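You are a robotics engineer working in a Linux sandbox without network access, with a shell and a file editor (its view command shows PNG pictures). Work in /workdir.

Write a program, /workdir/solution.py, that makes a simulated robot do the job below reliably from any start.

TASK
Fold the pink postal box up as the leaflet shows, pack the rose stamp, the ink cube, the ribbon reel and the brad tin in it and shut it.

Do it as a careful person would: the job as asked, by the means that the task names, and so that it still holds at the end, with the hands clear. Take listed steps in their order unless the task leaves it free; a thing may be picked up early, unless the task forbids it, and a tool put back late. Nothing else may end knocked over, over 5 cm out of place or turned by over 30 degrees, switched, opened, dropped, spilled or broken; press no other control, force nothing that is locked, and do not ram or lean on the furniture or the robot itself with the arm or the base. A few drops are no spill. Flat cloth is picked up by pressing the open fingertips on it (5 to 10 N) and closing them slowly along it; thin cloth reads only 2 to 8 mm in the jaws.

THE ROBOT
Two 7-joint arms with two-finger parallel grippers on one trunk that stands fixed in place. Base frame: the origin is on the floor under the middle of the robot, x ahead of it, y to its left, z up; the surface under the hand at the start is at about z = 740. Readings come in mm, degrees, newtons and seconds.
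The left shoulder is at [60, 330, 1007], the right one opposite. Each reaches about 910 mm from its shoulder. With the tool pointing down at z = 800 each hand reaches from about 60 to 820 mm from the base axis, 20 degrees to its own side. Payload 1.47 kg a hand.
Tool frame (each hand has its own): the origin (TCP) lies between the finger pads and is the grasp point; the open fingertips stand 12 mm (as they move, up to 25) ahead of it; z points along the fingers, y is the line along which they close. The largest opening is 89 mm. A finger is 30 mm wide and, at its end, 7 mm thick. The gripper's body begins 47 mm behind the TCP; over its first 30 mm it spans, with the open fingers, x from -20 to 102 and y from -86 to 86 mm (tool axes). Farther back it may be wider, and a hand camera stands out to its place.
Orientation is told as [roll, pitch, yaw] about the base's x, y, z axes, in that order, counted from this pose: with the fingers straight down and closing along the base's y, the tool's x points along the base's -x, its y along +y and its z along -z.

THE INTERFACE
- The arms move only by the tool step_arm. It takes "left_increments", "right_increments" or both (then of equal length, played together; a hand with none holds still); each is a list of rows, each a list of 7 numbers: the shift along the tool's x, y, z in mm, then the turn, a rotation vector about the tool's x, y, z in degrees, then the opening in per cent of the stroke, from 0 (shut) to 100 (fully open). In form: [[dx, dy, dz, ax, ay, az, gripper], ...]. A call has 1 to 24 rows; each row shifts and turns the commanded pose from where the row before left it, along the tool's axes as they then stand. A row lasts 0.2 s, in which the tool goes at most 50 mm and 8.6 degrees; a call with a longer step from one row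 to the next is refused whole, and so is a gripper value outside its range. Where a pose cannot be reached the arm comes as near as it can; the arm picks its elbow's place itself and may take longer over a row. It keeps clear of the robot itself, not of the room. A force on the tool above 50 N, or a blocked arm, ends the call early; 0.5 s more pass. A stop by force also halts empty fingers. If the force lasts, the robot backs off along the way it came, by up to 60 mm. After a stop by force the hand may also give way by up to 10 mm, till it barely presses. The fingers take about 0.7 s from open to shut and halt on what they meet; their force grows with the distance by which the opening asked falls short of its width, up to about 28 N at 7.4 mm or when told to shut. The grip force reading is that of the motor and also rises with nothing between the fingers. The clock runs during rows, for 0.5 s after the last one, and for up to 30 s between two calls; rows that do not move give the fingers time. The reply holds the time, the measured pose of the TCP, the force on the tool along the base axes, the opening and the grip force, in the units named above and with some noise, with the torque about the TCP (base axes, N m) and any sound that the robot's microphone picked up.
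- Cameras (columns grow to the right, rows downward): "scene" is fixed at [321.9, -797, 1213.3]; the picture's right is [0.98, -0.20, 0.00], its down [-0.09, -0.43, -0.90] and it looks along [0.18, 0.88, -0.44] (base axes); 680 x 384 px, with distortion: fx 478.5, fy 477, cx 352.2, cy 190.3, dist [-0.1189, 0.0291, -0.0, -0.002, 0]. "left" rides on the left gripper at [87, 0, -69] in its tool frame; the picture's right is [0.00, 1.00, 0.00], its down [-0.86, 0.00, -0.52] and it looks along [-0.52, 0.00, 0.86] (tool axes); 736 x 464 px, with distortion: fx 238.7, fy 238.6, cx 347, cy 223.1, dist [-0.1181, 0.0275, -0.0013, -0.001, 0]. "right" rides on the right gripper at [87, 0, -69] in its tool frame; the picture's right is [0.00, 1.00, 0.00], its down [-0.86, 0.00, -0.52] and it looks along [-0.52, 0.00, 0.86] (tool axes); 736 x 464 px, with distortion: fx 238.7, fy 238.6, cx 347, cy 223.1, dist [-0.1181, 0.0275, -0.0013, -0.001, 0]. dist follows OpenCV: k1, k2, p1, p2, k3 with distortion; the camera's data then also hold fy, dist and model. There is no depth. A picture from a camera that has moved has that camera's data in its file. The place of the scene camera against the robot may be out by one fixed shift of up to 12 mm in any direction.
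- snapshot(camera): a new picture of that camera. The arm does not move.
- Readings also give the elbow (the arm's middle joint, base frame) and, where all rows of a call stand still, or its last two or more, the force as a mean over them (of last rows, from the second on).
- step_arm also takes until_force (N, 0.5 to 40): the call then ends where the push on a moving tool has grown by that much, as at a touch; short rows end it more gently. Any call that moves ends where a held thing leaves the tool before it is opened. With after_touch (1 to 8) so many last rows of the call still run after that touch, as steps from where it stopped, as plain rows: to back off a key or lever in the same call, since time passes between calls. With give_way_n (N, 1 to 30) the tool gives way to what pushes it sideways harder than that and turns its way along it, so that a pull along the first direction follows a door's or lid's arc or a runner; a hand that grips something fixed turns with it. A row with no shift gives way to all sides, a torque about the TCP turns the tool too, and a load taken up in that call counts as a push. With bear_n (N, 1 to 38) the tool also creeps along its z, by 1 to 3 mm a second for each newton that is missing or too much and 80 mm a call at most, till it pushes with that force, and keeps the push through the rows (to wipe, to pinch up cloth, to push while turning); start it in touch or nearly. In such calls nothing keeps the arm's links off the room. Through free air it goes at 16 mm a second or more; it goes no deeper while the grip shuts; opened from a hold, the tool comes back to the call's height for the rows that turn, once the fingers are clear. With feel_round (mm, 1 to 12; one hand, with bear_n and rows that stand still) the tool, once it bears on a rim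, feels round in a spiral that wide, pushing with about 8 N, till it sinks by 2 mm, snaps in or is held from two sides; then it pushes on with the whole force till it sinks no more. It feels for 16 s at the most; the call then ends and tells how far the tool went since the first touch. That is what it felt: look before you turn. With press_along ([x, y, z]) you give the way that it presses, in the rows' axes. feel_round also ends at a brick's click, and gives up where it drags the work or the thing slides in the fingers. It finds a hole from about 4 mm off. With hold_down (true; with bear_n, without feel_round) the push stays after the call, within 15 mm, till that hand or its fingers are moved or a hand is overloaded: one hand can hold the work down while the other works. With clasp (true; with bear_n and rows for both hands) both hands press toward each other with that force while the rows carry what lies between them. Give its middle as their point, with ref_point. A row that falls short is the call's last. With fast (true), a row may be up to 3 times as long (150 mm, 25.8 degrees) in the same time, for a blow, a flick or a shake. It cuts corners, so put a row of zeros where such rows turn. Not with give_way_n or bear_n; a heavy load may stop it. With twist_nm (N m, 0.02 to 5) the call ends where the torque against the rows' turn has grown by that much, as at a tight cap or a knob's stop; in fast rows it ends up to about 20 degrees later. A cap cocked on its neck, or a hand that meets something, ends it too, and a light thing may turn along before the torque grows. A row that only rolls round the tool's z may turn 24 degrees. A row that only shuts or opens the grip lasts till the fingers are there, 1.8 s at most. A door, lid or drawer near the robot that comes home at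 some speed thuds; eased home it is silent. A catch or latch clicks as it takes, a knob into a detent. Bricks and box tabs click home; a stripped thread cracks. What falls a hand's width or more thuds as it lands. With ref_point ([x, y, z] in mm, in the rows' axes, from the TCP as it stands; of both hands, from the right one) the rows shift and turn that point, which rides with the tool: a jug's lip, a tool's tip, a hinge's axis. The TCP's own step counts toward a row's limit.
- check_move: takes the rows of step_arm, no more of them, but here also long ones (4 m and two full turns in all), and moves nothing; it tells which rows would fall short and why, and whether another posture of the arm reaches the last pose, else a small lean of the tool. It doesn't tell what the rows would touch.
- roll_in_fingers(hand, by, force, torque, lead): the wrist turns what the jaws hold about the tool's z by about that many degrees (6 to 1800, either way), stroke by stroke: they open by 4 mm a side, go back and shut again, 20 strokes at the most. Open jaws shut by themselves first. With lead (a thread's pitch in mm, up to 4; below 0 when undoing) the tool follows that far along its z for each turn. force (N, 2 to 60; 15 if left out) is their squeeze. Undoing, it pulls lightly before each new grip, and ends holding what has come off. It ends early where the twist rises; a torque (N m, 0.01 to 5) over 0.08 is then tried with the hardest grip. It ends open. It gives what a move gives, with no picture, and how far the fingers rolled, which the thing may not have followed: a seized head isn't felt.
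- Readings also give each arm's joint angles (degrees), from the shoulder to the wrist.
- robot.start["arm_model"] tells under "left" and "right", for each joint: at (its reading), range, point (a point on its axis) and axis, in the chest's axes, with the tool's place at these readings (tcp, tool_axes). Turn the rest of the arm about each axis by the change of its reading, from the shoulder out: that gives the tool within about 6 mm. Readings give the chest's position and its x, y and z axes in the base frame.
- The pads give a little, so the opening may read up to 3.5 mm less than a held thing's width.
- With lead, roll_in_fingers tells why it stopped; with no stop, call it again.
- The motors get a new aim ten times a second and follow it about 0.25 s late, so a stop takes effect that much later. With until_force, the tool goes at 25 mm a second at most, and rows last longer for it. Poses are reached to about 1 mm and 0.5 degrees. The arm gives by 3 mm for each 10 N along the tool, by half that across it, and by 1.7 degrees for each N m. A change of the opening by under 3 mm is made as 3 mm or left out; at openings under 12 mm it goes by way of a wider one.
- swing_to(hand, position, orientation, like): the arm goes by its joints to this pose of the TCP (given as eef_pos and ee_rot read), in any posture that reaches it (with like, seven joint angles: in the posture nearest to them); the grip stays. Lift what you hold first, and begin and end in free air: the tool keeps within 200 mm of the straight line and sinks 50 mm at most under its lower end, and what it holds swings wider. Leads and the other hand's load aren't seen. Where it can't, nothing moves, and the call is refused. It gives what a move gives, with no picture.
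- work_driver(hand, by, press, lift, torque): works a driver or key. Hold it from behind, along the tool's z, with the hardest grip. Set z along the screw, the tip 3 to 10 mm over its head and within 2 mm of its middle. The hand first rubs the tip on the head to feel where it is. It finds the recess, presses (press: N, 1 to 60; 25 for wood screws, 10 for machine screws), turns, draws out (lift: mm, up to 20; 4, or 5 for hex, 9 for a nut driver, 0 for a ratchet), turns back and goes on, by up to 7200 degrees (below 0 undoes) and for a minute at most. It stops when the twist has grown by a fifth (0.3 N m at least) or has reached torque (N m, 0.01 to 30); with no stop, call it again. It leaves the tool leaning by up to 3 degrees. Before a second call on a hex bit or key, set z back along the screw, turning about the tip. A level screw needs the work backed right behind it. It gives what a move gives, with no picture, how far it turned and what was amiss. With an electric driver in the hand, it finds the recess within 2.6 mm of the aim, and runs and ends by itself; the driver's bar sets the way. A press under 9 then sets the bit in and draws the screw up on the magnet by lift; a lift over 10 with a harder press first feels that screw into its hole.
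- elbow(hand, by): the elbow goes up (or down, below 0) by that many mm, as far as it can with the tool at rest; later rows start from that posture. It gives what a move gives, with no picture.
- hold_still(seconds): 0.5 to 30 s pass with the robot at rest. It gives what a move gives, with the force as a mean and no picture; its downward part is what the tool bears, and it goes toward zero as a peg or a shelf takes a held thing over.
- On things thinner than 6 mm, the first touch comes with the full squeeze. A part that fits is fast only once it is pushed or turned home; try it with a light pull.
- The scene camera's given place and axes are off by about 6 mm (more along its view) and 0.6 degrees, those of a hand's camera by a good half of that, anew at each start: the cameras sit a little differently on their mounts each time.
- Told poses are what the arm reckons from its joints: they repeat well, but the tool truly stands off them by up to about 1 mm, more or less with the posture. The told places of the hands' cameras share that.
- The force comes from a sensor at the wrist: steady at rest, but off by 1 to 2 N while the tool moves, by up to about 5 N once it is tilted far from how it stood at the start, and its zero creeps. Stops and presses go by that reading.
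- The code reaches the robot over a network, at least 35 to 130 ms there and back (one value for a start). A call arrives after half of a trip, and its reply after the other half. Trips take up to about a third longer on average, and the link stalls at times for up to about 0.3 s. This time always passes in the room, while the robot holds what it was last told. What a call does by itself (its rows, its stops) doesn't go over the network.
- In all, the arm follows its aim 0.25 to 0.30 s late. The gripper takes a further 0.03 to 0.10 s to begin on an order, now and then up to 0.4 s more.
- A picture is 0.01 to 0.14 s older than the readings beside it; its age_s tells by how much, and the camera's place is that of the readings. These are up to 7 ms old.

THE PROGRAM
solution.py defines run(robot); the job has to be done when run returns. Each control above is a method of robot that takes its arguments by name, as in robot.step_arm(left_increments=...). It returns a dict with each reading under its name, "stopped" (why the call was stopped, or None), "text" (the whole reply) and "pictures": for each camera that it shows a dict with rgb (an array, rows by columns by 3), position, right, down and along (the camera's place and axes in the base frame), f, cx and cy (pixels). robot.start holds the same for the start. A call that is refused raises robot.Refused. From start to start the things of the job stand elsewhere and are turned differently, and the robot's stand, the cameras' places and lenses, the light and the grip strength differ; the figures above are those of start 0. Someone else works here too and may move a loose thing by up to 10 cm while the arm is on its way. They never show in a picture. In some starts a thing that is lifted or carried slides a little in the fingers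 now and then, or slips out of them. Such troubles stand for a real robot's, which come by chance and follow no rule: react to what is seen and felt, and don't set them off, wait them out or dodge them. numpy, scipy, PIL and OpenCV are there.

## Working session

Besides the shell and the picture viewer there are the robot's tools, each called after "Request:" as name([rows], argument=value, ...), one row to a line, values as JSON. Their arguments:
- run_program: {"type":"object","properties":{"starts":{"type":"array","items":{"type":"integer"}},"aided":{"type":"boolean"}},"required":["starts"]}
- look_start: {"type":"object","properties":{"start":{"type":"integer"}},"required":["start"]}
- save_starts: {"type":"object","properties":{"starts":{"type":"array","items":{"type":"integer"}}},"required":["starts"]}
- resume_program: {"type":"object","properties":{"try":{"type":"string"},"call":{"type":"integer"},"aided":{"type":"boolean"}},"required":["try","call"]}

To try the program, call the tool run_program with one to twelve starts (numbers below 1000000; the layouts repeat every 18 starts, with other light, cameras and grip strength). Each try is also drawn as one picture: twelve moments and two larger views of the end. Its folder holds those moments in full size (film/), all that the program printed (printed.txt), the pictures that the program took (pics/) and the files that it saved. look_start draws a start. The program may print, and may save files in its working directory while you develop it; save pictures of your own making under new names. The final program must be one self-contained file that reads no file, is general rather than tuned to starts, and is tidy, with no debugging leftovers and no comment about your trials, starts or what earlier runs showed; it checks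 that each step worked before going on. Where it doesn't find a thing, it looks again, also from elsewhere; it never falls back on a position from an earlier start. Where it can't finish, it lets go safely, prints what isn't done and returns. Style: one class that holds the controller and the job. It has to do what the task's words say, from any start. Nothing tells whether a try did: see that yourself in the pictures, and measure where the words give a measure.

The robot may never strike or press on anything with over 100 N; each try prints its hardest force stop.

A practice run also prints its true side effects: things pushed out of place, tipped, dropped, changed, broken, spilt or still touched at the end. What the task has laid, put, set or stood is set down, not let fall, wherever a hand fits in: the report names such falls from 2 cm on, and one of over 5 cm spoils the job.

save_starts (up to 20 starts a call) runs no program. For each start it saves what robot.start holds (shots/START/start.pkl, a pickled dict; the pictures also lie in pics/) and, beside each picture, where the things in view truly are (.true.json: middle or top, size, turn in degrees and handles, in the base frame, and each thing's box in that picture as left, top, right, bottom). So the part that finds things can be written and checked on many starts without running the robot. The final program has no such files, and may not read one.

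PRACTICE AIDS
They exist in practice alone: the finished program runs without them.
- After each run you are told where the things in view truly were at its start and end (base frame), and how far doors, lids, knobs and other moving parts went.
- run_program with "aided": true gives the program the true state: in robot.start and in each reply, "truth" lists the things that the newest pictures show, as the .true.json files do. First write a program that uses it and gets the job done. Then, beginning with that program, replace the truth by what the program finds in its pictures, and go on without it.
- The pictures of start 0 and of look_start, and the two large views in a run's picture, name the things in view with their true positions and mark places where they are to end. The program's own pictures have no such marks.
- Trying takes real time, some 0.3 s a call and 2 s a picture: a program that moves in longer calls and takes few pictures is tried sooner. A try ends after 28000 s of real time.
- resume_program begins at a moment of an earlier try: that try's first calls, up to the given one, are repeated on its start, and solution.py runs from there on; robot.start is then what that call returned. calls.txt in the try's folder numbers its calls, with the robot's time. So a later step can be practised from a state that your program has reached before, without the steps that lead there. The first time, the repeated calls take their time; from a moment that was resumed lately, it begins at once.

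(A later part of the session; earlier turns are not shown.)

View /workdir/runs/067_start13/film.png

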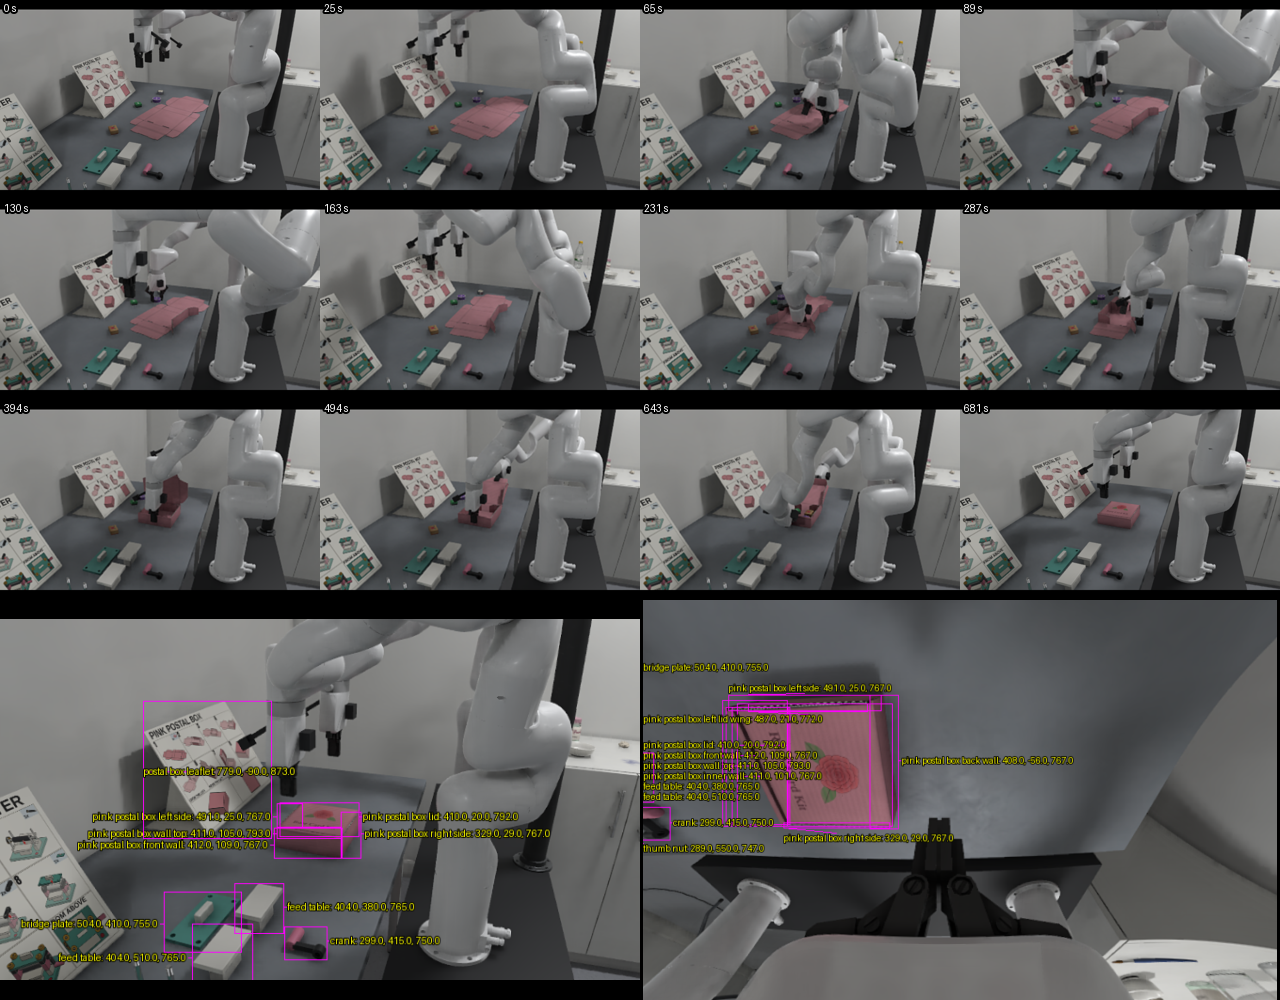

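```bash
cd /workdir && ls && wc -l src/*.py
```

```text
dev
pics
runs
shots
solution.py
src
start0
  142 src/a_head.py
  265 src/b_motion.py
  260 src/c_vision.py
   74 src/d_table.py
  254 src/e_setup.py
  448 src/f_fold.py
 1443 total
```

```bash
cd /workdir && cat src/a_head.py src/b_motion.py
```

```text
"""Folds the pink postal box, packs the four things in it and shuts it.

Lengths are in mm, angles in degrees, forces in N. Most moves are laid out in the box
frame: its origin is on the table under the middle of the box's floor, x points away
from the robot, y toward the front wall and z up. Where the lid lies to the robot's left,
that frame is a mirror image and the two hands swap their parts.
"""
import re
from collections import namedtuple
from contextlib import suppress
from itertools import product

import cv2
import numpy as np
from scipy import ndimage
from scipy.spatial import cKDTree
from scipy.spatial.transform import Rotation

X, Y, Z = np.eye(3)
HANDS = ('left', 'right')
SIGN = {'left': 1, 'right': -1, 'far': 1, 'near': -1, 'front': 1, 'back': -1}
TABLE = 740.0
STROKE = 88.7
TOOL_DOWN = np.diag([-1.0, 1.0, -1.0])
REST_JOINTS = [31, -37, -34, 133, -20, 80, 8]
JOINT_STIFFNESS = np.array([1700, 1100, 760, 850, 420, 600, 600]) * 1000.0

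# Where the left hand looks from: x, y, height over the table and yaw.
SURVEY = [(390, 170, 324, 0), (470, 190, 294, 90), (590, 150, 294, 180), (480, 130, 214, 180)]
WIDER_SURVEY = [(540, 350, 294, 180), (420, 380, 324, 90), (340, 190, 324, 90)]

# The room on the table that folding takes, as x and y ranges. The blank fills the first four.
WORK_ROOM = np.array([(-135, 145, -140, 140), (-124, 124, -290, 0), (-76, 76, -332, 0),
                      (-82, 82, 0, 192), (0, 50, 0, 232), (0, 172, -70, -15), (-42, 42, -460, 0)])

Pose = namedtuple('Pose', 'position axes gap')

# `height` and `part` tell how high and how large the part is that shows the thing's colour.
Thing = namedtuple('Thing', 'length width round height part radius berth')
THINGS = {
    'rose stamp': Thing(50, 36, False, 17, 1, 31, (-33, -35)),
    'ink cube': Thing(35, 35, False, 17, 1, 25, (33, -36)),
    'ribbon reel': Thing(50, 50, True, 16, .92, 25, (-33, 30)),
    'brad tin': Thing(44, 44, True, 20, .8, 22, (34, 28)),
}


def vec(*values):
    return np.array(values, float)


def unit(v):
    return v / np.linalg.norm(v, axis=-1, keepdims=True)


def cos_sin(angle):
    return np.cos(np.radians(angle)), np.sin(np.radians(angle))


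def turn(axis, angle):
    return Rotation.from_rotvec(np.multiply(axis, np.radians(angle))).as_matrix()


def wrap(angle, period=360):
    return (angle + period / 2) % period - period / 2


def sweep(start, end, step):
    """Even steps of at most `step` from `start` (left out) to `end`."""
    return np.linspace(start, end, int(np.ceil(abs(end - start) / step)) + 1)[1:]


def tool(yaw=0, lean=(0, 0)):
    """The axes of a tool that is turned by `yaw` and whose wrist then leans toward x and y."""
    return turn((-lean[1], lean[0], 0), 1) @ turn(Z, yaw) @ TOOL_DOWN


def tool_along(x, z):
    return np.stack([x, np.cross(z, x), z], 1)


def bearings(hand, axes):
    """The yaw and lean of base-frame tool axes, the yaw within the range of that wrist."""
    wrist = -axes[:, 2]
    lean = wrist[:2] / (np.hypot(*wrist[:2]) + 1e-9) * np.degrees(np.arccos(min(wrist[2], 1)))
    upright = TOOL_DOWN @ tool(0, lean).T @ axes @ TOOL_DOWN
    yaw, middle = np.degrees(np.arctan2(upright[1, 0], upright[0, 0])), 145 * SIGN[hand]
    return vec(middle + wrap(yaw - middle), *lean)


def tip_lead(gap):
    """How far the fingertips stand ahead of the TCP."""
    return np.interp(gap / STROKE, [0, .25, .5, .75, 1], [24.5, 25.3, 23.8, 19.6, 12.2])


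def hand_blocks(gap):
    """The hand as blocks in its tool frame: x range, half width along y and z range."""
    return [(-15, 15, gap / 2 + 12, -16, tip_lead(gap)), (-15, 15, gap / 2 + 21, -35, -16),
            (-20, 20, 48 + .4 * gap, -75, -35), (-35, 35, 50, -250, -45),
            (20, 102, 20, -98, -55), (-57, -35, 25, -115, -80)]


def lid_frame(back, lid=0):
    """The lid's crease, the way along the lid and its inner normal at these fold angles."""
    c, s = cos_sin(back)
    crease = vec(0, -81.5 - 51.1 * c, 1.5 + 51.1 * s)
    c, s = cos_sin(back + lid)
    return crease, vec(0, -c, s), vec(0, s, c)


def cut_pattern():
    """The blank's panels as name: (parent, point on its crease, way out, flat outline)."""
    def both(half):
        return half + [(-x, y) for x, y in half[::-1]]

    panels = {
        'floor': (None, None, None, both([(81.5, -81.5), (81.5, 81.5)])),
        'front': ('floor', (0, 81.5), Y, both([(81.5, 81.5), (81.5, 132.6)])),
        'rim': ('front', (0, 132.6), Y, both([(78.6, 132.6), (78.6, 139.4)])),
        'inner': ('rim', (0, 139.4), Y, both([(78.6, 139.4), (76.1, 188.1)])),
        'back': ('floor', (0, -81.5), -Y, both([(81.5, -132.6), (81.5, -81.5)])),
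        'lid': ('back', (0, -132.6), -Y, both([(77, -285.5), (77, -132.6)])),
        'flap': ('lid', (0, -285.5), -Y, both([(61, -328.9), (73, -285.5)])),
    }
    wall = [(81.5, -78.3), (132.5, -78.3), (132.5, 78.3), (81.5, 78.3)]
    ear = [(84, 78.3), (130.5, 78.3), (130.5, 117.5), (120.6, 137.6), (84, 137.6)]
    wing = [(77, -137.6), (77, -280), (120, -262.8), (120, -186), (114, -174),
            (107.5, -162.6), (98, -149.6), (88, -141.4)]
    for side in ('near', 'far'):
        sx = SIGN[side]
        panels[side] = ('floor', (81.5 * sx, 0), X * sx, [(x * sx, y) for x, y in wall])
        panels[f'{side} wing'] = ('lid', (77 * sx, 0), X * sx, [(x * sx, y) for x, y in wing])
        for end in ('back', 'front'):
            sy = SIGN[end]
            outline = [(x * sx, y * sy) for x, y in ear]
            panels[f'{side} {end} ear'] = (side, (0, 78.3 * sy), Y * sy, outline)
    return panels


PANELS = cut_pattern()


class BoxPacker:
    """The controller and the job."""

    def __init__(self, robot):
        self.robot = robot
        self.now = robot.start
        self.arm_model = robot.start['arm_model']
        self.told = {hand: self.pose(hand) for hand in HANDS}
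        self.tare = {hand: np.zeros(3) for hand in HANDS}
        self.sounds = ''
        self.holding = None
        self.carrying = self.way_back = None
        self.front_hand, self.back_hand = HANDS
        self.mirror = 1
        self.set_place((0, 0, 0))
        self.angles = dict.fromkeys(PANELS, 0.0)
        self.loose = []
        self.placed = False
        self.tray_place = None
        self.edges = {name: self.panel_edges(name) for name in PANELS}
        self.mounts = {hand: np.zeros(6) for hand in HANDS}
        self.whites = {}
        self.things = {}
        self.clutter = np.zeros((0, 3))
        self.table_edge = None

    # ------------------------------------------------------------------ poses and forces

    def pose(self, hand):
        turned = Rotation.from_euler('xyz', self.now[f'{hand}_ee_rot'], degrees=True).as_matrix()
        return Pose(vec(*self.now[f'{hand}_eef_pos']), turned @ TOOL_DOWN,
                    self.now[f'{hand}_grip_width'])

    def at(self, point, axes, gap=0, offset=(0, 0, 0)):
        """The pose that puts the fingertips' middle, or a point at `offset` from it in tool
        axes, at a point of the box frame."""
        tcp = point - axes @ (offset + Z * tip_lead(gap))
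        return Pose(self.to_base(tcp), self.axes @ axes * (1, self.mirror, 1), gap)

    def tip(self, hand, offset=(0, 0, 0)):
        position, axes, gap = self.pose(hand)
        return self.to_box(position + axes * (1, self.mirror, 1) @ (offset + Z * tip_lead(gap)))

    def force(self, hand):
        return (self.now[f'{hand}_wrist_force'] - self.tare[hand]) @ self.axes

    def give(self, hand, force):
        """How far the arm gives, in the base frame, under a force on its fingertips."""
        model, (position, axes, _) = self.arm_model[hand], self.pose(hand)
        frame, origin = np.transpose(self.now['chest axes']), vec(*self.now['chest position'])
        levers = []
        for axis, point, zero, angle in zip(model['axis'], model['point'], model['at'],
                                            self.now[f'{hand}_joint angles']):
            axis, point = frame @ axis, frame @ point + origin
            bend = turn(axis, angle - zero)
            frame, origin = bend @ frame, bend @ (origin - point) + point
            levers.append(np.cross(axis, position + 24 * axes[:, 2] - point))
        compliance = np.transpose(levers) / JOINT_STIFFNESS @ levers + .14 * np.eye(3)
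        return compliance @ self.axes @ force

    def loaded(self, hand, pose, force):
        """The aim that brings the hand to `pose` against this force on it."""
        return pose._replace(position=pose.position - self.give(hand, force))

    def bearing(self, hand, force):
        """The aim at which a hand that rests on something feels this force."""
        return self.loaded(hand, self.told[hand], force - self.force(hand))

    def shifted(self, hand, shift):
        return self.told[hand]._replace(position=self.told[hand].position + self.axes @ shift)

    # ------------------------------------------------------------------ moving

    @staticmethod
    def divide(start, path, step):
        """Fills in poses so that no step of the path is too long for one row."""
        poses = []
        for end in path:
            shift = end.position - start.position
            spin = Rotation.from_matrix(start.axes.T @ end.axes).as_rotvec(degrees=True)
            count = int(max(np.linalg.norm(shift) / step, np.linalg.norm(spin) / 8.2) - 1e-6) + 1
            poses += [Pose(start.position + shift * part, start.axes @ turn(spin, part), end.gap)
                      for part in np.arange(1, count + 1) / count]
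            start = end
        return poses

    @staticmethod
    def increments(start, path):
        rows = []
        for end in path:
            shift = (end.position - start.position) @ start.axes
            spin = Rotation.from_matrix(start.axes.T @ end.axes).as_rotvec(degrees=True)
            rows.append(np.r_[shift, spin, np.clip(100 * end.gap / STROKE, 0, 100)].tolist())
            start = end
        return rows

    def take(self, reply):
        self.now = reply
        self.sounds += str(reply.get('heard', ''))
        return reply['stopped']

    def sync(self, *hands):
        for hand in hands:
            self.told[hand] = self.pose(hand)._replace(gap=self.told[hand].gap)

    def move(self, paths, step=45, **options):
        """Plays a path of poses with each given hand. Returns whether a touch ended it.

        Card that slides off a finger stops a call like a dropped thing does. The paths
        then go on, and a hand that was pressing presses again.
        """
        restarts = 0
        while paths:
            paths = {hand: self.divide(self.told[hand], path, step) for hand, path in paths.items()}
            count = min(24, max(map(len, paths.values())))
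            rows = {}
            for hand, path in paths.items():
                part = (path + path[-1:] * count)[:count]
                rows[f'{hand}_increments'] = self.increments(self.told[hand], part)
            stopped = self.take(self.robot.step_arm(**rows, **options))
            self.told.update({hand: path[:count][-1] for hand, path in paths.items()})
            if not stopped:
                self.check_arrival(*paths)
                paths = {hand: path[count:] for hand, path in paths.items() if path[count:]}
                continue
            aims, restarts = dict(self.told), restarts + 1
            self.sync(*HANDS)
            touched = 'as much as was asked' in stopped
            if not touched and (self.carrying or restarts > 5 or 'left the tool' not in stopped):
                raise RuntimeError(stopped)
            for hand in set(HANDS) - set(paths):
                if np.linalg.norm(aims[hand].position - self.told[hand].position) > 2:
                    self.go(hand, aims[hand])
            if touched:
                return True
            row = int(re.search(r'row (\d+)', stopped)[1])
            paths = {hand: path[row - 1:] or path[-1:] for hand, path in paths.items()}
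        return False

    def check_arrival(self, *hands):
        for hand in hands:
            aim, pose = self.told[hand], self.pose(hand)
            miss = pose.position - aim.position - self.give(hand, self.force(hand))
            askew = np.degrees(Rotation.from_matrix(aim.axes.T @ pose.axes).magnitude())
            if np.linalg.norm(miss) > 12 or askew > 8:
                self.sync(hand)
                raise RuntimeError(f'the {hand} hand fell short of its aim')

    def go(self, hand, *path, **options):
        return self.move({hand: path}, **options)

    def wait(self, seconds):
        self.take(self.robot.hold_still(seconds=seconds))

    def grip(self, hand, gap):
        """Sets the jaws and returns the opening that they reach."""
        self.go(hand, *[self.told[hand]._replace(gap=gap)] * 3)
        return self.pose(hand).gap

    def settle(self, hand):
        """With the hand in free air, takes its measured pose and force as the new zero."""
        self.go(hand, self.told[hand])
        self.sync(hand)
        self.tare[hand] = vec(*self.now[f'{hand}_wrist_force'])

    def lower(self, hand, pose, force=4):
        """Brings a hand down to a pose with care for what may be in its way."""
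        if self.go(hand, pose, step=5, until_force=force):
            raise RuntimeError(f'something is in the way of the {hand} hand')

    # ------------------------------------------------------------------ keeping clear

    def obstacles(self, without=None):
        """The tops of all that stands on the table, as base-frame points."""
        tops = [self.clutter]
        for name, (axes, shift) in self.panel_frames().items():
            rim = self.edges[name][2]
            flat = np.concatenate([rim, *((rim[::3] - rim.mean(0)) * part + rim.mean(0)
                                          for part in (.25, .5, .75))])
            points = flat @ axes.T + shift
            tops.append(self.to_base(points[points[:, 2] > 6]))
        for name, (x, y, _) in self.things.items():
            if name != without:
                ring = np.transpose([*cos_sin(np.arange(0, 360, 15)), np.zeros(24)])
                tops += [ring * THINGS[name].radius * part + (x, y, TABLE + 24) for part in (.4, .95)]
        return np.concatenate(tops)

    @staticmethod
    def clearance(pose, tops):
        """How far the hand in this pose stays from posts that reach up to these points."""
        tops, least = tops[(abs(tops[:, :2] - pose.position[:2]) < 200).all(1)], 50
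        for x0, x1, y, z0, z1 in hand_blocks(pose.gap):
            middle, half = vec(x0 + x1, 0, z0 + z1) / 2, vec(x1 - x0, 2 * y, z1 - z0) / 2
            level = (pose.position + pose.axes @ middle)[2]
            local = (np.minimum(tops, (np.inf, np.inf, level)) - pose.position) @ pose.axes
            least = (abs(local - middle) - half).max(1).min(initial=least)
        return least

    def reaches(self, hand, pose):
        """Whether the arm's length and its wrist's turn suffice for a pose."""
        shoulder = vec(60, 330 * SIGN[hand], 0) + self.now['chest position']
        arm = pose.position - 247 * pose.axes[:, 2] - shoulder
        along = arm @ pose.axes[:, 2]
        length = np.hypot(along, np.sqrt(arm @ arm - along ** 2) - 76)
        yaw = SIGN[hand] * bearings(hand, pose.axes)[0]
        heading = SIGN[hand] * np.degrees(np.arctan2(arm[1], arm[0]))
        return length < 632 and -20 < yaw < 310 and abs(yaw - heading - 180) < 150

    def route(self, hand, goal, height):
        """The way to `goal` that crosses over as low as is safe, with the fingertips at
        `height` at least, and that turns the tool the way its wrist allows."""
        start, tops = self.told[hand], self.obstacles(self.carrying)
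        for level in np.arange(height, 290, 20) + TABLE + 24:
            ends = [np.r_[pose.position[:2], max(pose.position[2], level), bearings(hand, pose.axes)]
                    for pose in (start, goal)]
            change = ends[1] - ends[0]
            count = max(np.linalg.norm(change[:3]) / 44, np.linalg.norm(change[3:]) / 7.5)
            poses = [Pose(stage[:3], tool(stage[3], stage[4:]), goal.gap)
                     for stage in np.linspace(*ends, int(count) + 2)]
            if all(self.clearance(pose, tops) > 14 for pose in poses):
                break
        return [poses[0]._replace(gap=start.gap), *poses[1:], goal]

    def travel(self, goals, height=75):
        """Takes hands through free air to their goals, and keeps their elbows high."""
        for hand in goals:
            if self.wound_up(hand) and not self.carrying:
                self.park(hand)
        self.move({hand: self.route(hand, goal, height) for hand, goal in goals.items()})
        for hand in goals:
            if self.now[f'{hand}_elbow'][2] < TABLE + 380:
                self.take(self.robot.elbow(hand=hand, by=150))
        self.move({hand: [goal] for hand, goal in goals.items()})
        self.sync(*goals)
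        self.tare.update({hand: vec(*self.now[f'{hand}_wrist_force']) for hand in goals})

    @staticmethod
    def rest_pose(hand):
        return Pose(vec(380, 400 * SIGN[hand], TABLE + 290), tool(180), 0)

    def wound_up(self, hand):
        """Whether an arm has drifted into a posture in which its shoulder runs out of turn."""
        joints = self.now[f'{hand}_joint angles']
        return not -40 < joints[0] < 130 or abs(joints[2]) > 110

    def unwind(self, hand):
        with suppress(self.robot.Refused):
            self.take(self.robot.swing_to(hand=hand, position=self.rest_pose(hand).position.tolist(),
                                          orientation=[0, 0, 180], like=REST_JOINTS))
            self.sync(hand)

    def park(self, hand):
        """Takes a hand out of the other one's way."""
        pose = self.rest_pose(hand)
        if np.linalg.norm(self.told[hand].position - pose.position) > 10:
            self.go(hand, *self.route(hand, pose, 75))
        if self.wound_up(hand):
            self.unwind(hand)

    def withdraw(self, hand, distance):
        """Draws a hand back along its fingers."""
        pose = self.pose(hand)._replace(gap=self.told[hand].gap)
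        self.go(hand, *(pose._replace(position=pose.position - far * pose.axes[:, 2])
                        for far in (3, 12, distance)), step=30)
```

```bash
cd /workdir && cat src/c_vision.py src/d_table.py
```

```text
    # ------------------------------------------------------------------ the box's model

    def set_place(self, place):
        """Puts the box frame at `place`: x, y and turn in the base frame."""
        self.place = np.array(place, float)
        self.origin = vec(place[0], place[1], TABLE)
        self.axes = turn(Z, place[2]) @ np.diag([1, self.mirror, 1])

    def to_box(self, points):
        return (points - self.origin) @ self.axes

    def to_base(self, points):
        return self.origin + np.asarray(points, float) @ self.axes.T

    def panel_frames(self):
        """For each panel, the turn and shift that take its flat outline to where it is."""
        frames = {'floor': (np.eye(3), np.zeros(3))}
        for name, (parent, crease, out, _) in list(PANELS.items())[1:]:
            axes, shift = frames[parent]
            fold, pivot = turn(np.cross(out, Z), self.angles[name]), vec(*crease, 1.5)
            frames[name] = (axes @ fold, shift + axes @ (pivot - fold @ pivot))
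        return frames

    @staticmethod
    def panel_edges(name):
        """A panel's corners and edge normals, and points along its edges with their
        normals and with a mark on those that lie on a crease."""
        corners = np.array(PANELS[name][3], float)
        spans = np.roll(corners, -1, 0) - corners
        normals = unit(spans[:, ::-1] * [1, -1])
        normals *= np.sign(((corners - corners.mean(0)) * normals).sum(1))[:, None]
        creases = [(c, out[:2]) for n, (parent, c, out, _) in PANELS.items()
                   if parent and name in (n, parent)]
        rows = []
        for corner, span, normal in zip(corners, spans, normals):
            length = np.linalg.norm(span)
            creased = any(abs(normal @ out) > .999 and abs((corner - c) @ out) < .1
                          for c, out in creases)
            for along in np.arange(3, length - 2.9, 4):
                x, y = corner + span * along / length
                tab = 3 * (name == 'inner' and normal[1] > .9 and 25 < abs(x) < 61)
                rows.append([x, y + tab, 1.5, *normal, 0, creased])
        rows = np.array(rows)
        return corners, normals, rows[:, :3], rows[:, 3:6], rows[:, 6] > 0

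    def depths(self, eye, points, frames):
        """How far along the rays from `eye` to `points` (1 = there) each panel is hit."""
        depths = {}
        for name, (axes, shift) in frames.items():
            corners, normals = self.edges[name][:2]
            start, rays = (eye - shift) @ axes, (points - eye) @ axes
            face = 3.0 if start[2] > 1.5 else 0.0
            depth = (face - start[2]) / (rays[:, 2] + 1e-9)
            hits = start[:2] + rays[:, :2] * depth[:, None]
            inside = (hits @ normals.T < (corners * normals).sum(1) + .5).all(1)
            depths[name] = np.where(inside & (depth > 0), depth, np.inf)
        return depths

    # ------------------------------------------------------------------ seeing the box

    def snap(self, hand):
        return self.develop(self.robot.snapshot(camera=hand)['pictures'][hand], hand)

    def develop(self, picture, hand):
        """Balances a picture's colours on the gripper's white body and rates them for pink."""
        if hand not in self.whites:
            body = picture['rgb'][-24:, 250:450].reshape(-1, 3).mean(0)
            self.whites[hand] = body / body.mean()
        colour = cv2.GaussianBlur((picture['rgb'] / self.whites[hand]).astype(np.float32), (0, 0), .9)
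        red, green, blue = np.moveaxis(colour, 2, 0)
        pink = (red - green - .5 * np.abs(blue - green - .13 * (red - green))) / (colour.sum(2) + 15)
        rows, columns = np.mgrid[4:pink.shape[0]:8, 4:pink.shape[1]:8].reshape(2, -1)
        lens = np.array([[picture['f'], 0, picture['cx']], [0, picture['fy'], picture['cy']], Z])
        rays = cv2.undistortPoints(np.c_[columns, rows] * 1.0, lens, vec(*picture['dist']))[:, 0]
        votes = np.where(pink > .06, 1, -.5 * (colour.sum(2) > 110))[rows, columns]
        return dict(picture, hand=hand, colour=colour, pink=pink, votes=votes,
                    rays=np.c_[rays, np.ones(len(rays))])

    def camera(self, view):
        """A view's place and axes, corrected by what is known of the camera's mount."""
        axes = np.array([view['right'], view['down'], view['along']], float)
        mount = self.mounts[view['hand']]
        return view['position'] + mount[:3] @ axes, turn(mount[3:], 1) @ axes

    def project(self, view, points):
        """The pixels of base-frame points; those outside the field of view get -1000."""
        position, axes = self.camera(view)
        x, y, z = np.moveaxis((points - position) @ axes.T, -1, 0)
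        x, y = x / np.maximum(z, 1), y / np.maximum(z, 1)
        k1, k2, p1, p2, k3 = view['dist']
        r2 = x * x + y * y
        gain = 1 + r2 * (k1 + r2 * (k2 + r2 * k3))
        u = view['f'] * (x * gain + 2 * p1 * x * y + p2 * (r2 + 2 * x * x)) + view['cx']
        v = view['fy'] * (y * gain + p1 * (r2 + 2 * y * y) + 2 * p2 * x * y) + view['cy']
        return np.where(((z > 1) & (r2 < 4))[..., None], np.stack([u, v], -1), -1000)

    @staticmethod
    def sample(image, pixels, outside=np.nan):
        return cv2.remap(image, pixels.astype(np.float32), None, cv2.INTER_LINEAR,
                         borderValue=[outside] * 3)

    def borders(self, view):
        """The points of the model at which pink should end in this view: their panels,
        their flat places, their pixels and the way out of the pink in the picture."""
        eye, frames = self.to_box(self.camera(view)[0]), self.panel_frames()
        parts = []
        for name, (axes, shift) in frames.items():
            _, _, flat, normals, creased = self.edges[name]
            rays = flat - (eye - shift) @ axes
            pixel = np.linalg.norm(rays, axis=1, keepdims=True) / view['f']
            along = np.cross(normals, Z)
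            out = unit(np.cross(rays, along))
            out *= np.sign((out * normals).sum(1, keepdims=True))
            flat = flat + np.where(creased[:, None], 1.5 * out, -1.5 * Z * np.sign(rays[:, 2:]))
            fluted = ~creased & (-3 * (unit(rays) * normals).sum(1) > 2 * pixel[:, 0])
            parts.append((np.full(len(flat), name), flat, flat @ axes.T + shift,
                          out @ axes.T * pixel, along @ axes.T, fluted))
        names, flat, points, out, along, fluted = map(np.concatenate, zip(*parts))
        within = self.depths(eye, points - 4 * out, frames)
        own = np.select([names == name for name in within], list(within.values()))
        beyond = np.min(list(self.depths(eye, points + 3 * out, frames).values()), 0)
        pixels, ahead, aside = (self.project(view, self.to_base(points + step))
                                for step in (0, along, out))
        normals = (ahead - pixels)[:, ::-1] * [1, -1]
        normals *= ((aside - pixels) * normals).sum(1, keepdims=True)
        keep = (np.isfinite(own) & (own <= np.min(list(within.values()), 0))
                & (beyond > np.where(fluted, 1.05, 1e6)) & normals.any(1)
                & (pixels > 5).all(1) & (pixels < vec(*view['pink'].shape[::-1]) - 6).all(1))
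        return names[keep], flat[keep], pixels[keep], unit(normals[keep])

    def match(self, view, reach):
        """Pairs the model's border points with where pink ends within `reach` pixels."""
        names, flat, pixels, normals = self.borders(view)
        if not len(names):
            return names, flat, pixels, normals, np.zeros(0)
        steps = np.arange(-reach - 4, reach + 4.1, .5)
        line = pixels[:, None] + steps[:, None] * normals[:, None]
        pink = np.nan_to_num(self.sample(view['pink'], line))
        amount = pink * self.sample(view['colour'], line).sum(2)
        drop = np.nan_to_num(amount[:, 4:-10] - amount[:, 10:-4])
        peak = ((drop[:, 1:-1] >= np.maximum(drop[:, :-2], drop[:, 2:]))
                & (drop[:, 1:-1] > np.maximum(5, .45 * amount[:, 5:-11])) & (pink[:, 4:-12] > .06)
                & (np.minimum(pink[:, 11:-5], pink[:, 15:-1]) < .055))
        worth = peak * drop[:, 1:-1] / (1 + (steps[8:-8] / reach) ** 2)
        rows, best = np.arange(len(names)), worth.argmax(1)
        before, top, after = (drop[rows, best + i] for i in range(3))
        offsets = steps[8 + best] + .25 * (after - before) / (2 * top - before - after + 1e-6)
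        keep = peak[rows, best]
        found = pixels + offsets[:, None] * normals
        return names[keep], flat[keep], found[keep], normals[keep], offsets[keep]

    def fit(self, views, free=(), mounts=False, reaches=(10, 6, 3, 2, 2)):
        """Fits the box's place, the `free` panels' angles and, if asked, the cameras'
        mounts to the views. Returns how many border points agree with the result."""
        def load(state):
            self.set_place(state[:3])
            self.angles.update(zip(free, state[3:]))
            if mounts:
                self.mounts = dict(zip(HANDS, state[-12:].reshape(2, 6)))

        def errors(state):
            load(state)
            frames, parts = self.panel_frames(), []
            for view, (names, flat, found, normals, _) in zip(views, matches):
                points = flat.copy()
                for name in set(names):
                    points[names == name] = flat[names == name] @ frames[name][0].T + frames[name][1]
                pixels = self.project(view, self.to_base(points))
                parts.append(((pixels - found) * normals).sum(1))
            return np.concatenate(parts)

        guess = vec(*self.place, *(self.angles[name] for name in free))
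        spread = vec(10, 10, 3, *[5] * len(free))
        state = guess.copy()
        if mounts:
            state = np.r_[state, self.mounts['left'], self.mounts['right']]
            guess, spread = np.r_[guess, np.zeros(12)], np.r_[spread, ([2] * 3 + [.4] * 3) * 2]
        for reach in reaches:
            matches = [self.match(view, reach) for view in views]
            error = errors(state)
            slopes = np.stack([errors(state + d) - error for d in np.eye(len(state)) * .02], 1) / .02
            step = np.zeros(len(state))
            for _ in range(6):
                weight = 1 / (1 + ((error + slopes @ step) / (reach / 3)) ** 2)
                normal = slopes.T * weight @ slopes + np.diag(spread ** -2)
                step = np.linalg.solve(normal, (guess - state) / spread ** 2 - slopes.T * weight @ error)
            state = state + step
            load(state)
        return int((np.abs(errors(state)) < 1).sum())

    def cover(self, views):
        """The share of the pink in the views that the model covers, less what else it covers."""
        frames, covered = self.panel_frames(), 0
        for view in views:
            position, axes = self.camera(view)
            depths = self.depths(self.to_box(position), self.to_box(position + view['rays'] @ axes), frames)
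            covered += view['votes'] @ np.isfinite(np.min(list(depths.values()), 0))
        return covered / (1 + sum((view['votes'] > 0).sum() for view in views))

    def scan(self, views, name):
        """Tries all angles of a panel, and leaves the expected one only for good reason."""
        expected, scores = self.angles[name], {}
        for angle in expected + np.arange(-180, 180, 5):
            if -45 < angle < 125:
                self.angles[name] = angle
                scores[angle] = self.cover(views) - 1e-4 * abs(angle - expected)
        self.angles[name] = max(scores, key=scores.get)

    def search(self, views):
        """Slides and turns the model for as long as it then covers more of the pink."""
        best, place = self.cover(views), self.place
        for size in (40, 20, 10, 5, 2.5):
            for _ in range(8):
                start = place
                for step in np.r_[np.eye(3), -np.eye(3)] * (size, size, size / 3):
                    self.set_place(place + step)
                    if (score := self.cover(views)) > best:
                        best, place = score, self.place
                if place is start:
                    break
        self.set_place(place)

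    def look(self, *unsure):
        """Finds the box anew with both hands' cameras. The `unsure` panels may stand anyhow."""
        self.track([self.snap(hand) for hand in HANDS], unsure)

    def track(self, views, unsure=()):
        self.loose += [name for name in unsure if name not in self.loose]
        for name in unsure:
            self.scan(views, name)
        if self.cover(views) < .8:
            self.search(views)
            for name in unsure:
                self.scan(views, name)
        if self.fit(views, self.loose) < 40 or self.cover(views) < .6:
            raise RuntimeError('the box is not seen well enough')

    @staticmethod
    def table_grid(height, cell=4, middle=(520, 0), reach=(420, 720)):
        """Base-frame points at a height over the table, rows along x, columns along y."""
        x, y = np.mgrid[-reach[0]:reach[0]:cell, -reach[1]:reach[1]:cell]
        return np.stack([x + middle[0], y + middle[1], np.full(x.shape, TABLE + height)], -1)

    def find_blank(self, views):
        """Searches the table for the flat blank's outline. Returns its middle and turn."""
        grid = self.table_grid(3)
        votes = np.array([self.sample(view['pink'], self.project(view, grid)) for view in views])
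        pink = np.where((votes > .05).any(0), 1., np.where(np.isnan(votes).all(0), 0., -1.))
        best = (0, None)
        for yaw in range(-180, 180, 3):
            shape = np.zeros((181, 181), np.uint8)
            for *_, outline in PANELS.values():
                corners = np.array(outline) @ turn(Z, yaw)[:2, :2].T / 4 + 90
                cv2.fillPoly(shape, [np.round(corners[:, ::-1]).astype(np.int32)], 1)
            ring = cv2.dilate(shape, np.ones((9, 9))) - shape
            score = cv2.filter2D(pink, -1, (shape - 2. * ring) / (shape + 2 * ring).sum(),
                                 borderType=cv2.BORDER_CONSTANT)
            if score.max() > best[0]:
                best = (score.max(), vec(*grid.reshape(-1, 3)[score.argmax(), :2], yaw))
        return best[1] if best[0] > .6 else None

    # ------------------------------------------------------------------ seeing the rest

    @staticmethod
    def likeness(name, colour):
        """How much each pixel has the colour of the named thing, from 0 to 1."""
        total = colour.sum(2) + 15
        red, green, blue = np.moveaxis(colour, 2, 0) / total
        if name == 'rose stamp':
            margin = np.minimum(red - blue - .1, 2 * (green - blue - .035))
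        elif name == 'ink cube':
            margin = green - np.maximum(red, blue) - .035
        elif name == 'ribbon reel':
            margin = np.minimum(blue - green - .08, 2 * (red - green - .015))
        else:
            bright = total / (cv2.blur(total, (81, 81)) + 1) - 1.1
            margin = np.min([bright / 4, 3 * (red - blue), 2 * (.06 - abs(red - green)),
                             2 * (.11 - red + blue)], 0)
        return np.clip(.5 + margin / .05, 0, 1).astype(np.float32)

    def spot(self, name, views, cell=3, floor=0, **area):
        """Searches the views for a thing. Returns x, y and turn, or None."""
        length, width, is_round, height, part = THINGS[name][:5]
        grid = self.table_grid(floor + height, cell, **area)
        maps = [self.sample(self.likeness(name, view['colour']), self.project(view, grid), 0)
                for view in views]
        x, y = np.mgrid[-42:43:cell, -42:43:cell]
        best = (.4, None)
        for yaw in [0] if is_round else np.arange(0, 180 if length > width else 90, 3 * cell):
            c, s = cos_sin(yaw)
            outside = (np.hypot(x, y) - part * length / 2 if is_round else
                       np.maximum(abs(c * x + s * y) - length / 2, abs(c * y - s * x) - width / 2))
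            inside = np.clip(.5 - outside / cell, 0, 1)
            ring = (1 - inside) * (outside < 12)
            kernel = inside / inside.sum() - 1.3 * ring / ring.sum()
            scores = np.sort([cv2.filter2D(image, -1, kernel) for image in maps], 0)[-2:].mean(0)
            if scores.max() > best[0]:
                best = (scores.max(), vec(*grid.reshape(-1, 3)[scores.argmax(), :2], yaw))
        return best[1]

    def map_table(self, views):
        """Finds the table's near edge and how high other things may stand on it."""
        grid = self.table_grid(0)
        flat = self.to_box(grid)
        blank = np.min(list(self.depths(1000 * Z, flat.reshape(-1, 3), self.panel_frames()).values()), 0)
        known = ndimage.distance_transform_edt(np.isinf(blank).reshape(grid.shape[:2])) * 4 < 14
        for place in self.things.values():
            known |= np.linalg.norm(grid[..., :2] - place[:2], axis=2) < 46
        about = ~known & (ndimage.distance_transform_edt(~known) < 8)
        marks, steps = [], []
        for view in views:
            pixels = self.project(view, grid)
            clear = pixels[..., 1] < np.minimum(215 + .6 * abs(pixels[..., 0] - view['cx']), 350)
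            colour = np.where(clear[..., None], self.sample(view['colour'], pixels), np.nan)
            shade = np.log(colour + 8)
            if np.isfinite(shade[about]).sum() < 300:
                continue
            odd = shade - np.nanmedian(shade[about], 0)
            slope = [np.gradient(shade, axis=axis) for axis in (0, 1)]
            marks.append(np.where(np.isnan(odd).any(2), np.nan,
                                  (np.ptp(odd, axis=2) > .16) | (odd.mean(2) > .36)
                                  | (np.hypot(*slope).max(2) > .09)))
            usable = ~known & (abs(grid[..., 1]) < 420) & (ndimage.minimum_filter(colour.sum(2), 3) > 45)
            step = np.nan_to_num(slope[0] * usable[..., None])
            steps.append(abs(step.clip(-.04, .04).mean(1)).sum(1))
        xs = grid[:, 0, 0]
        edge = np.sort(steps, 0)[:-1].sum(0) * (xs < self.place[0] - 40)
        self.table_edge = xs[edge > .6 * edge.max()].max()
        seen = np.isfinite(marks).sum(0)
        clutter = (np.nansum(marks, 0) > .5 * seen) & ~known & (grid[..., 0] > self.table_edge + 12)
        clutter = ndimage.binary_fill_holes(ndimage.binary_closing(clutter, iterations=2))
        clutter = ndimage.binary_opening(clutter)
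        grid[..., 2] += np.clip(1.6 * 4 * ndimage.distance_transform_edt(clutter), 45, 250)
        self.clutter = grid[::2, ::2][clutter[::2, ::2]]
```

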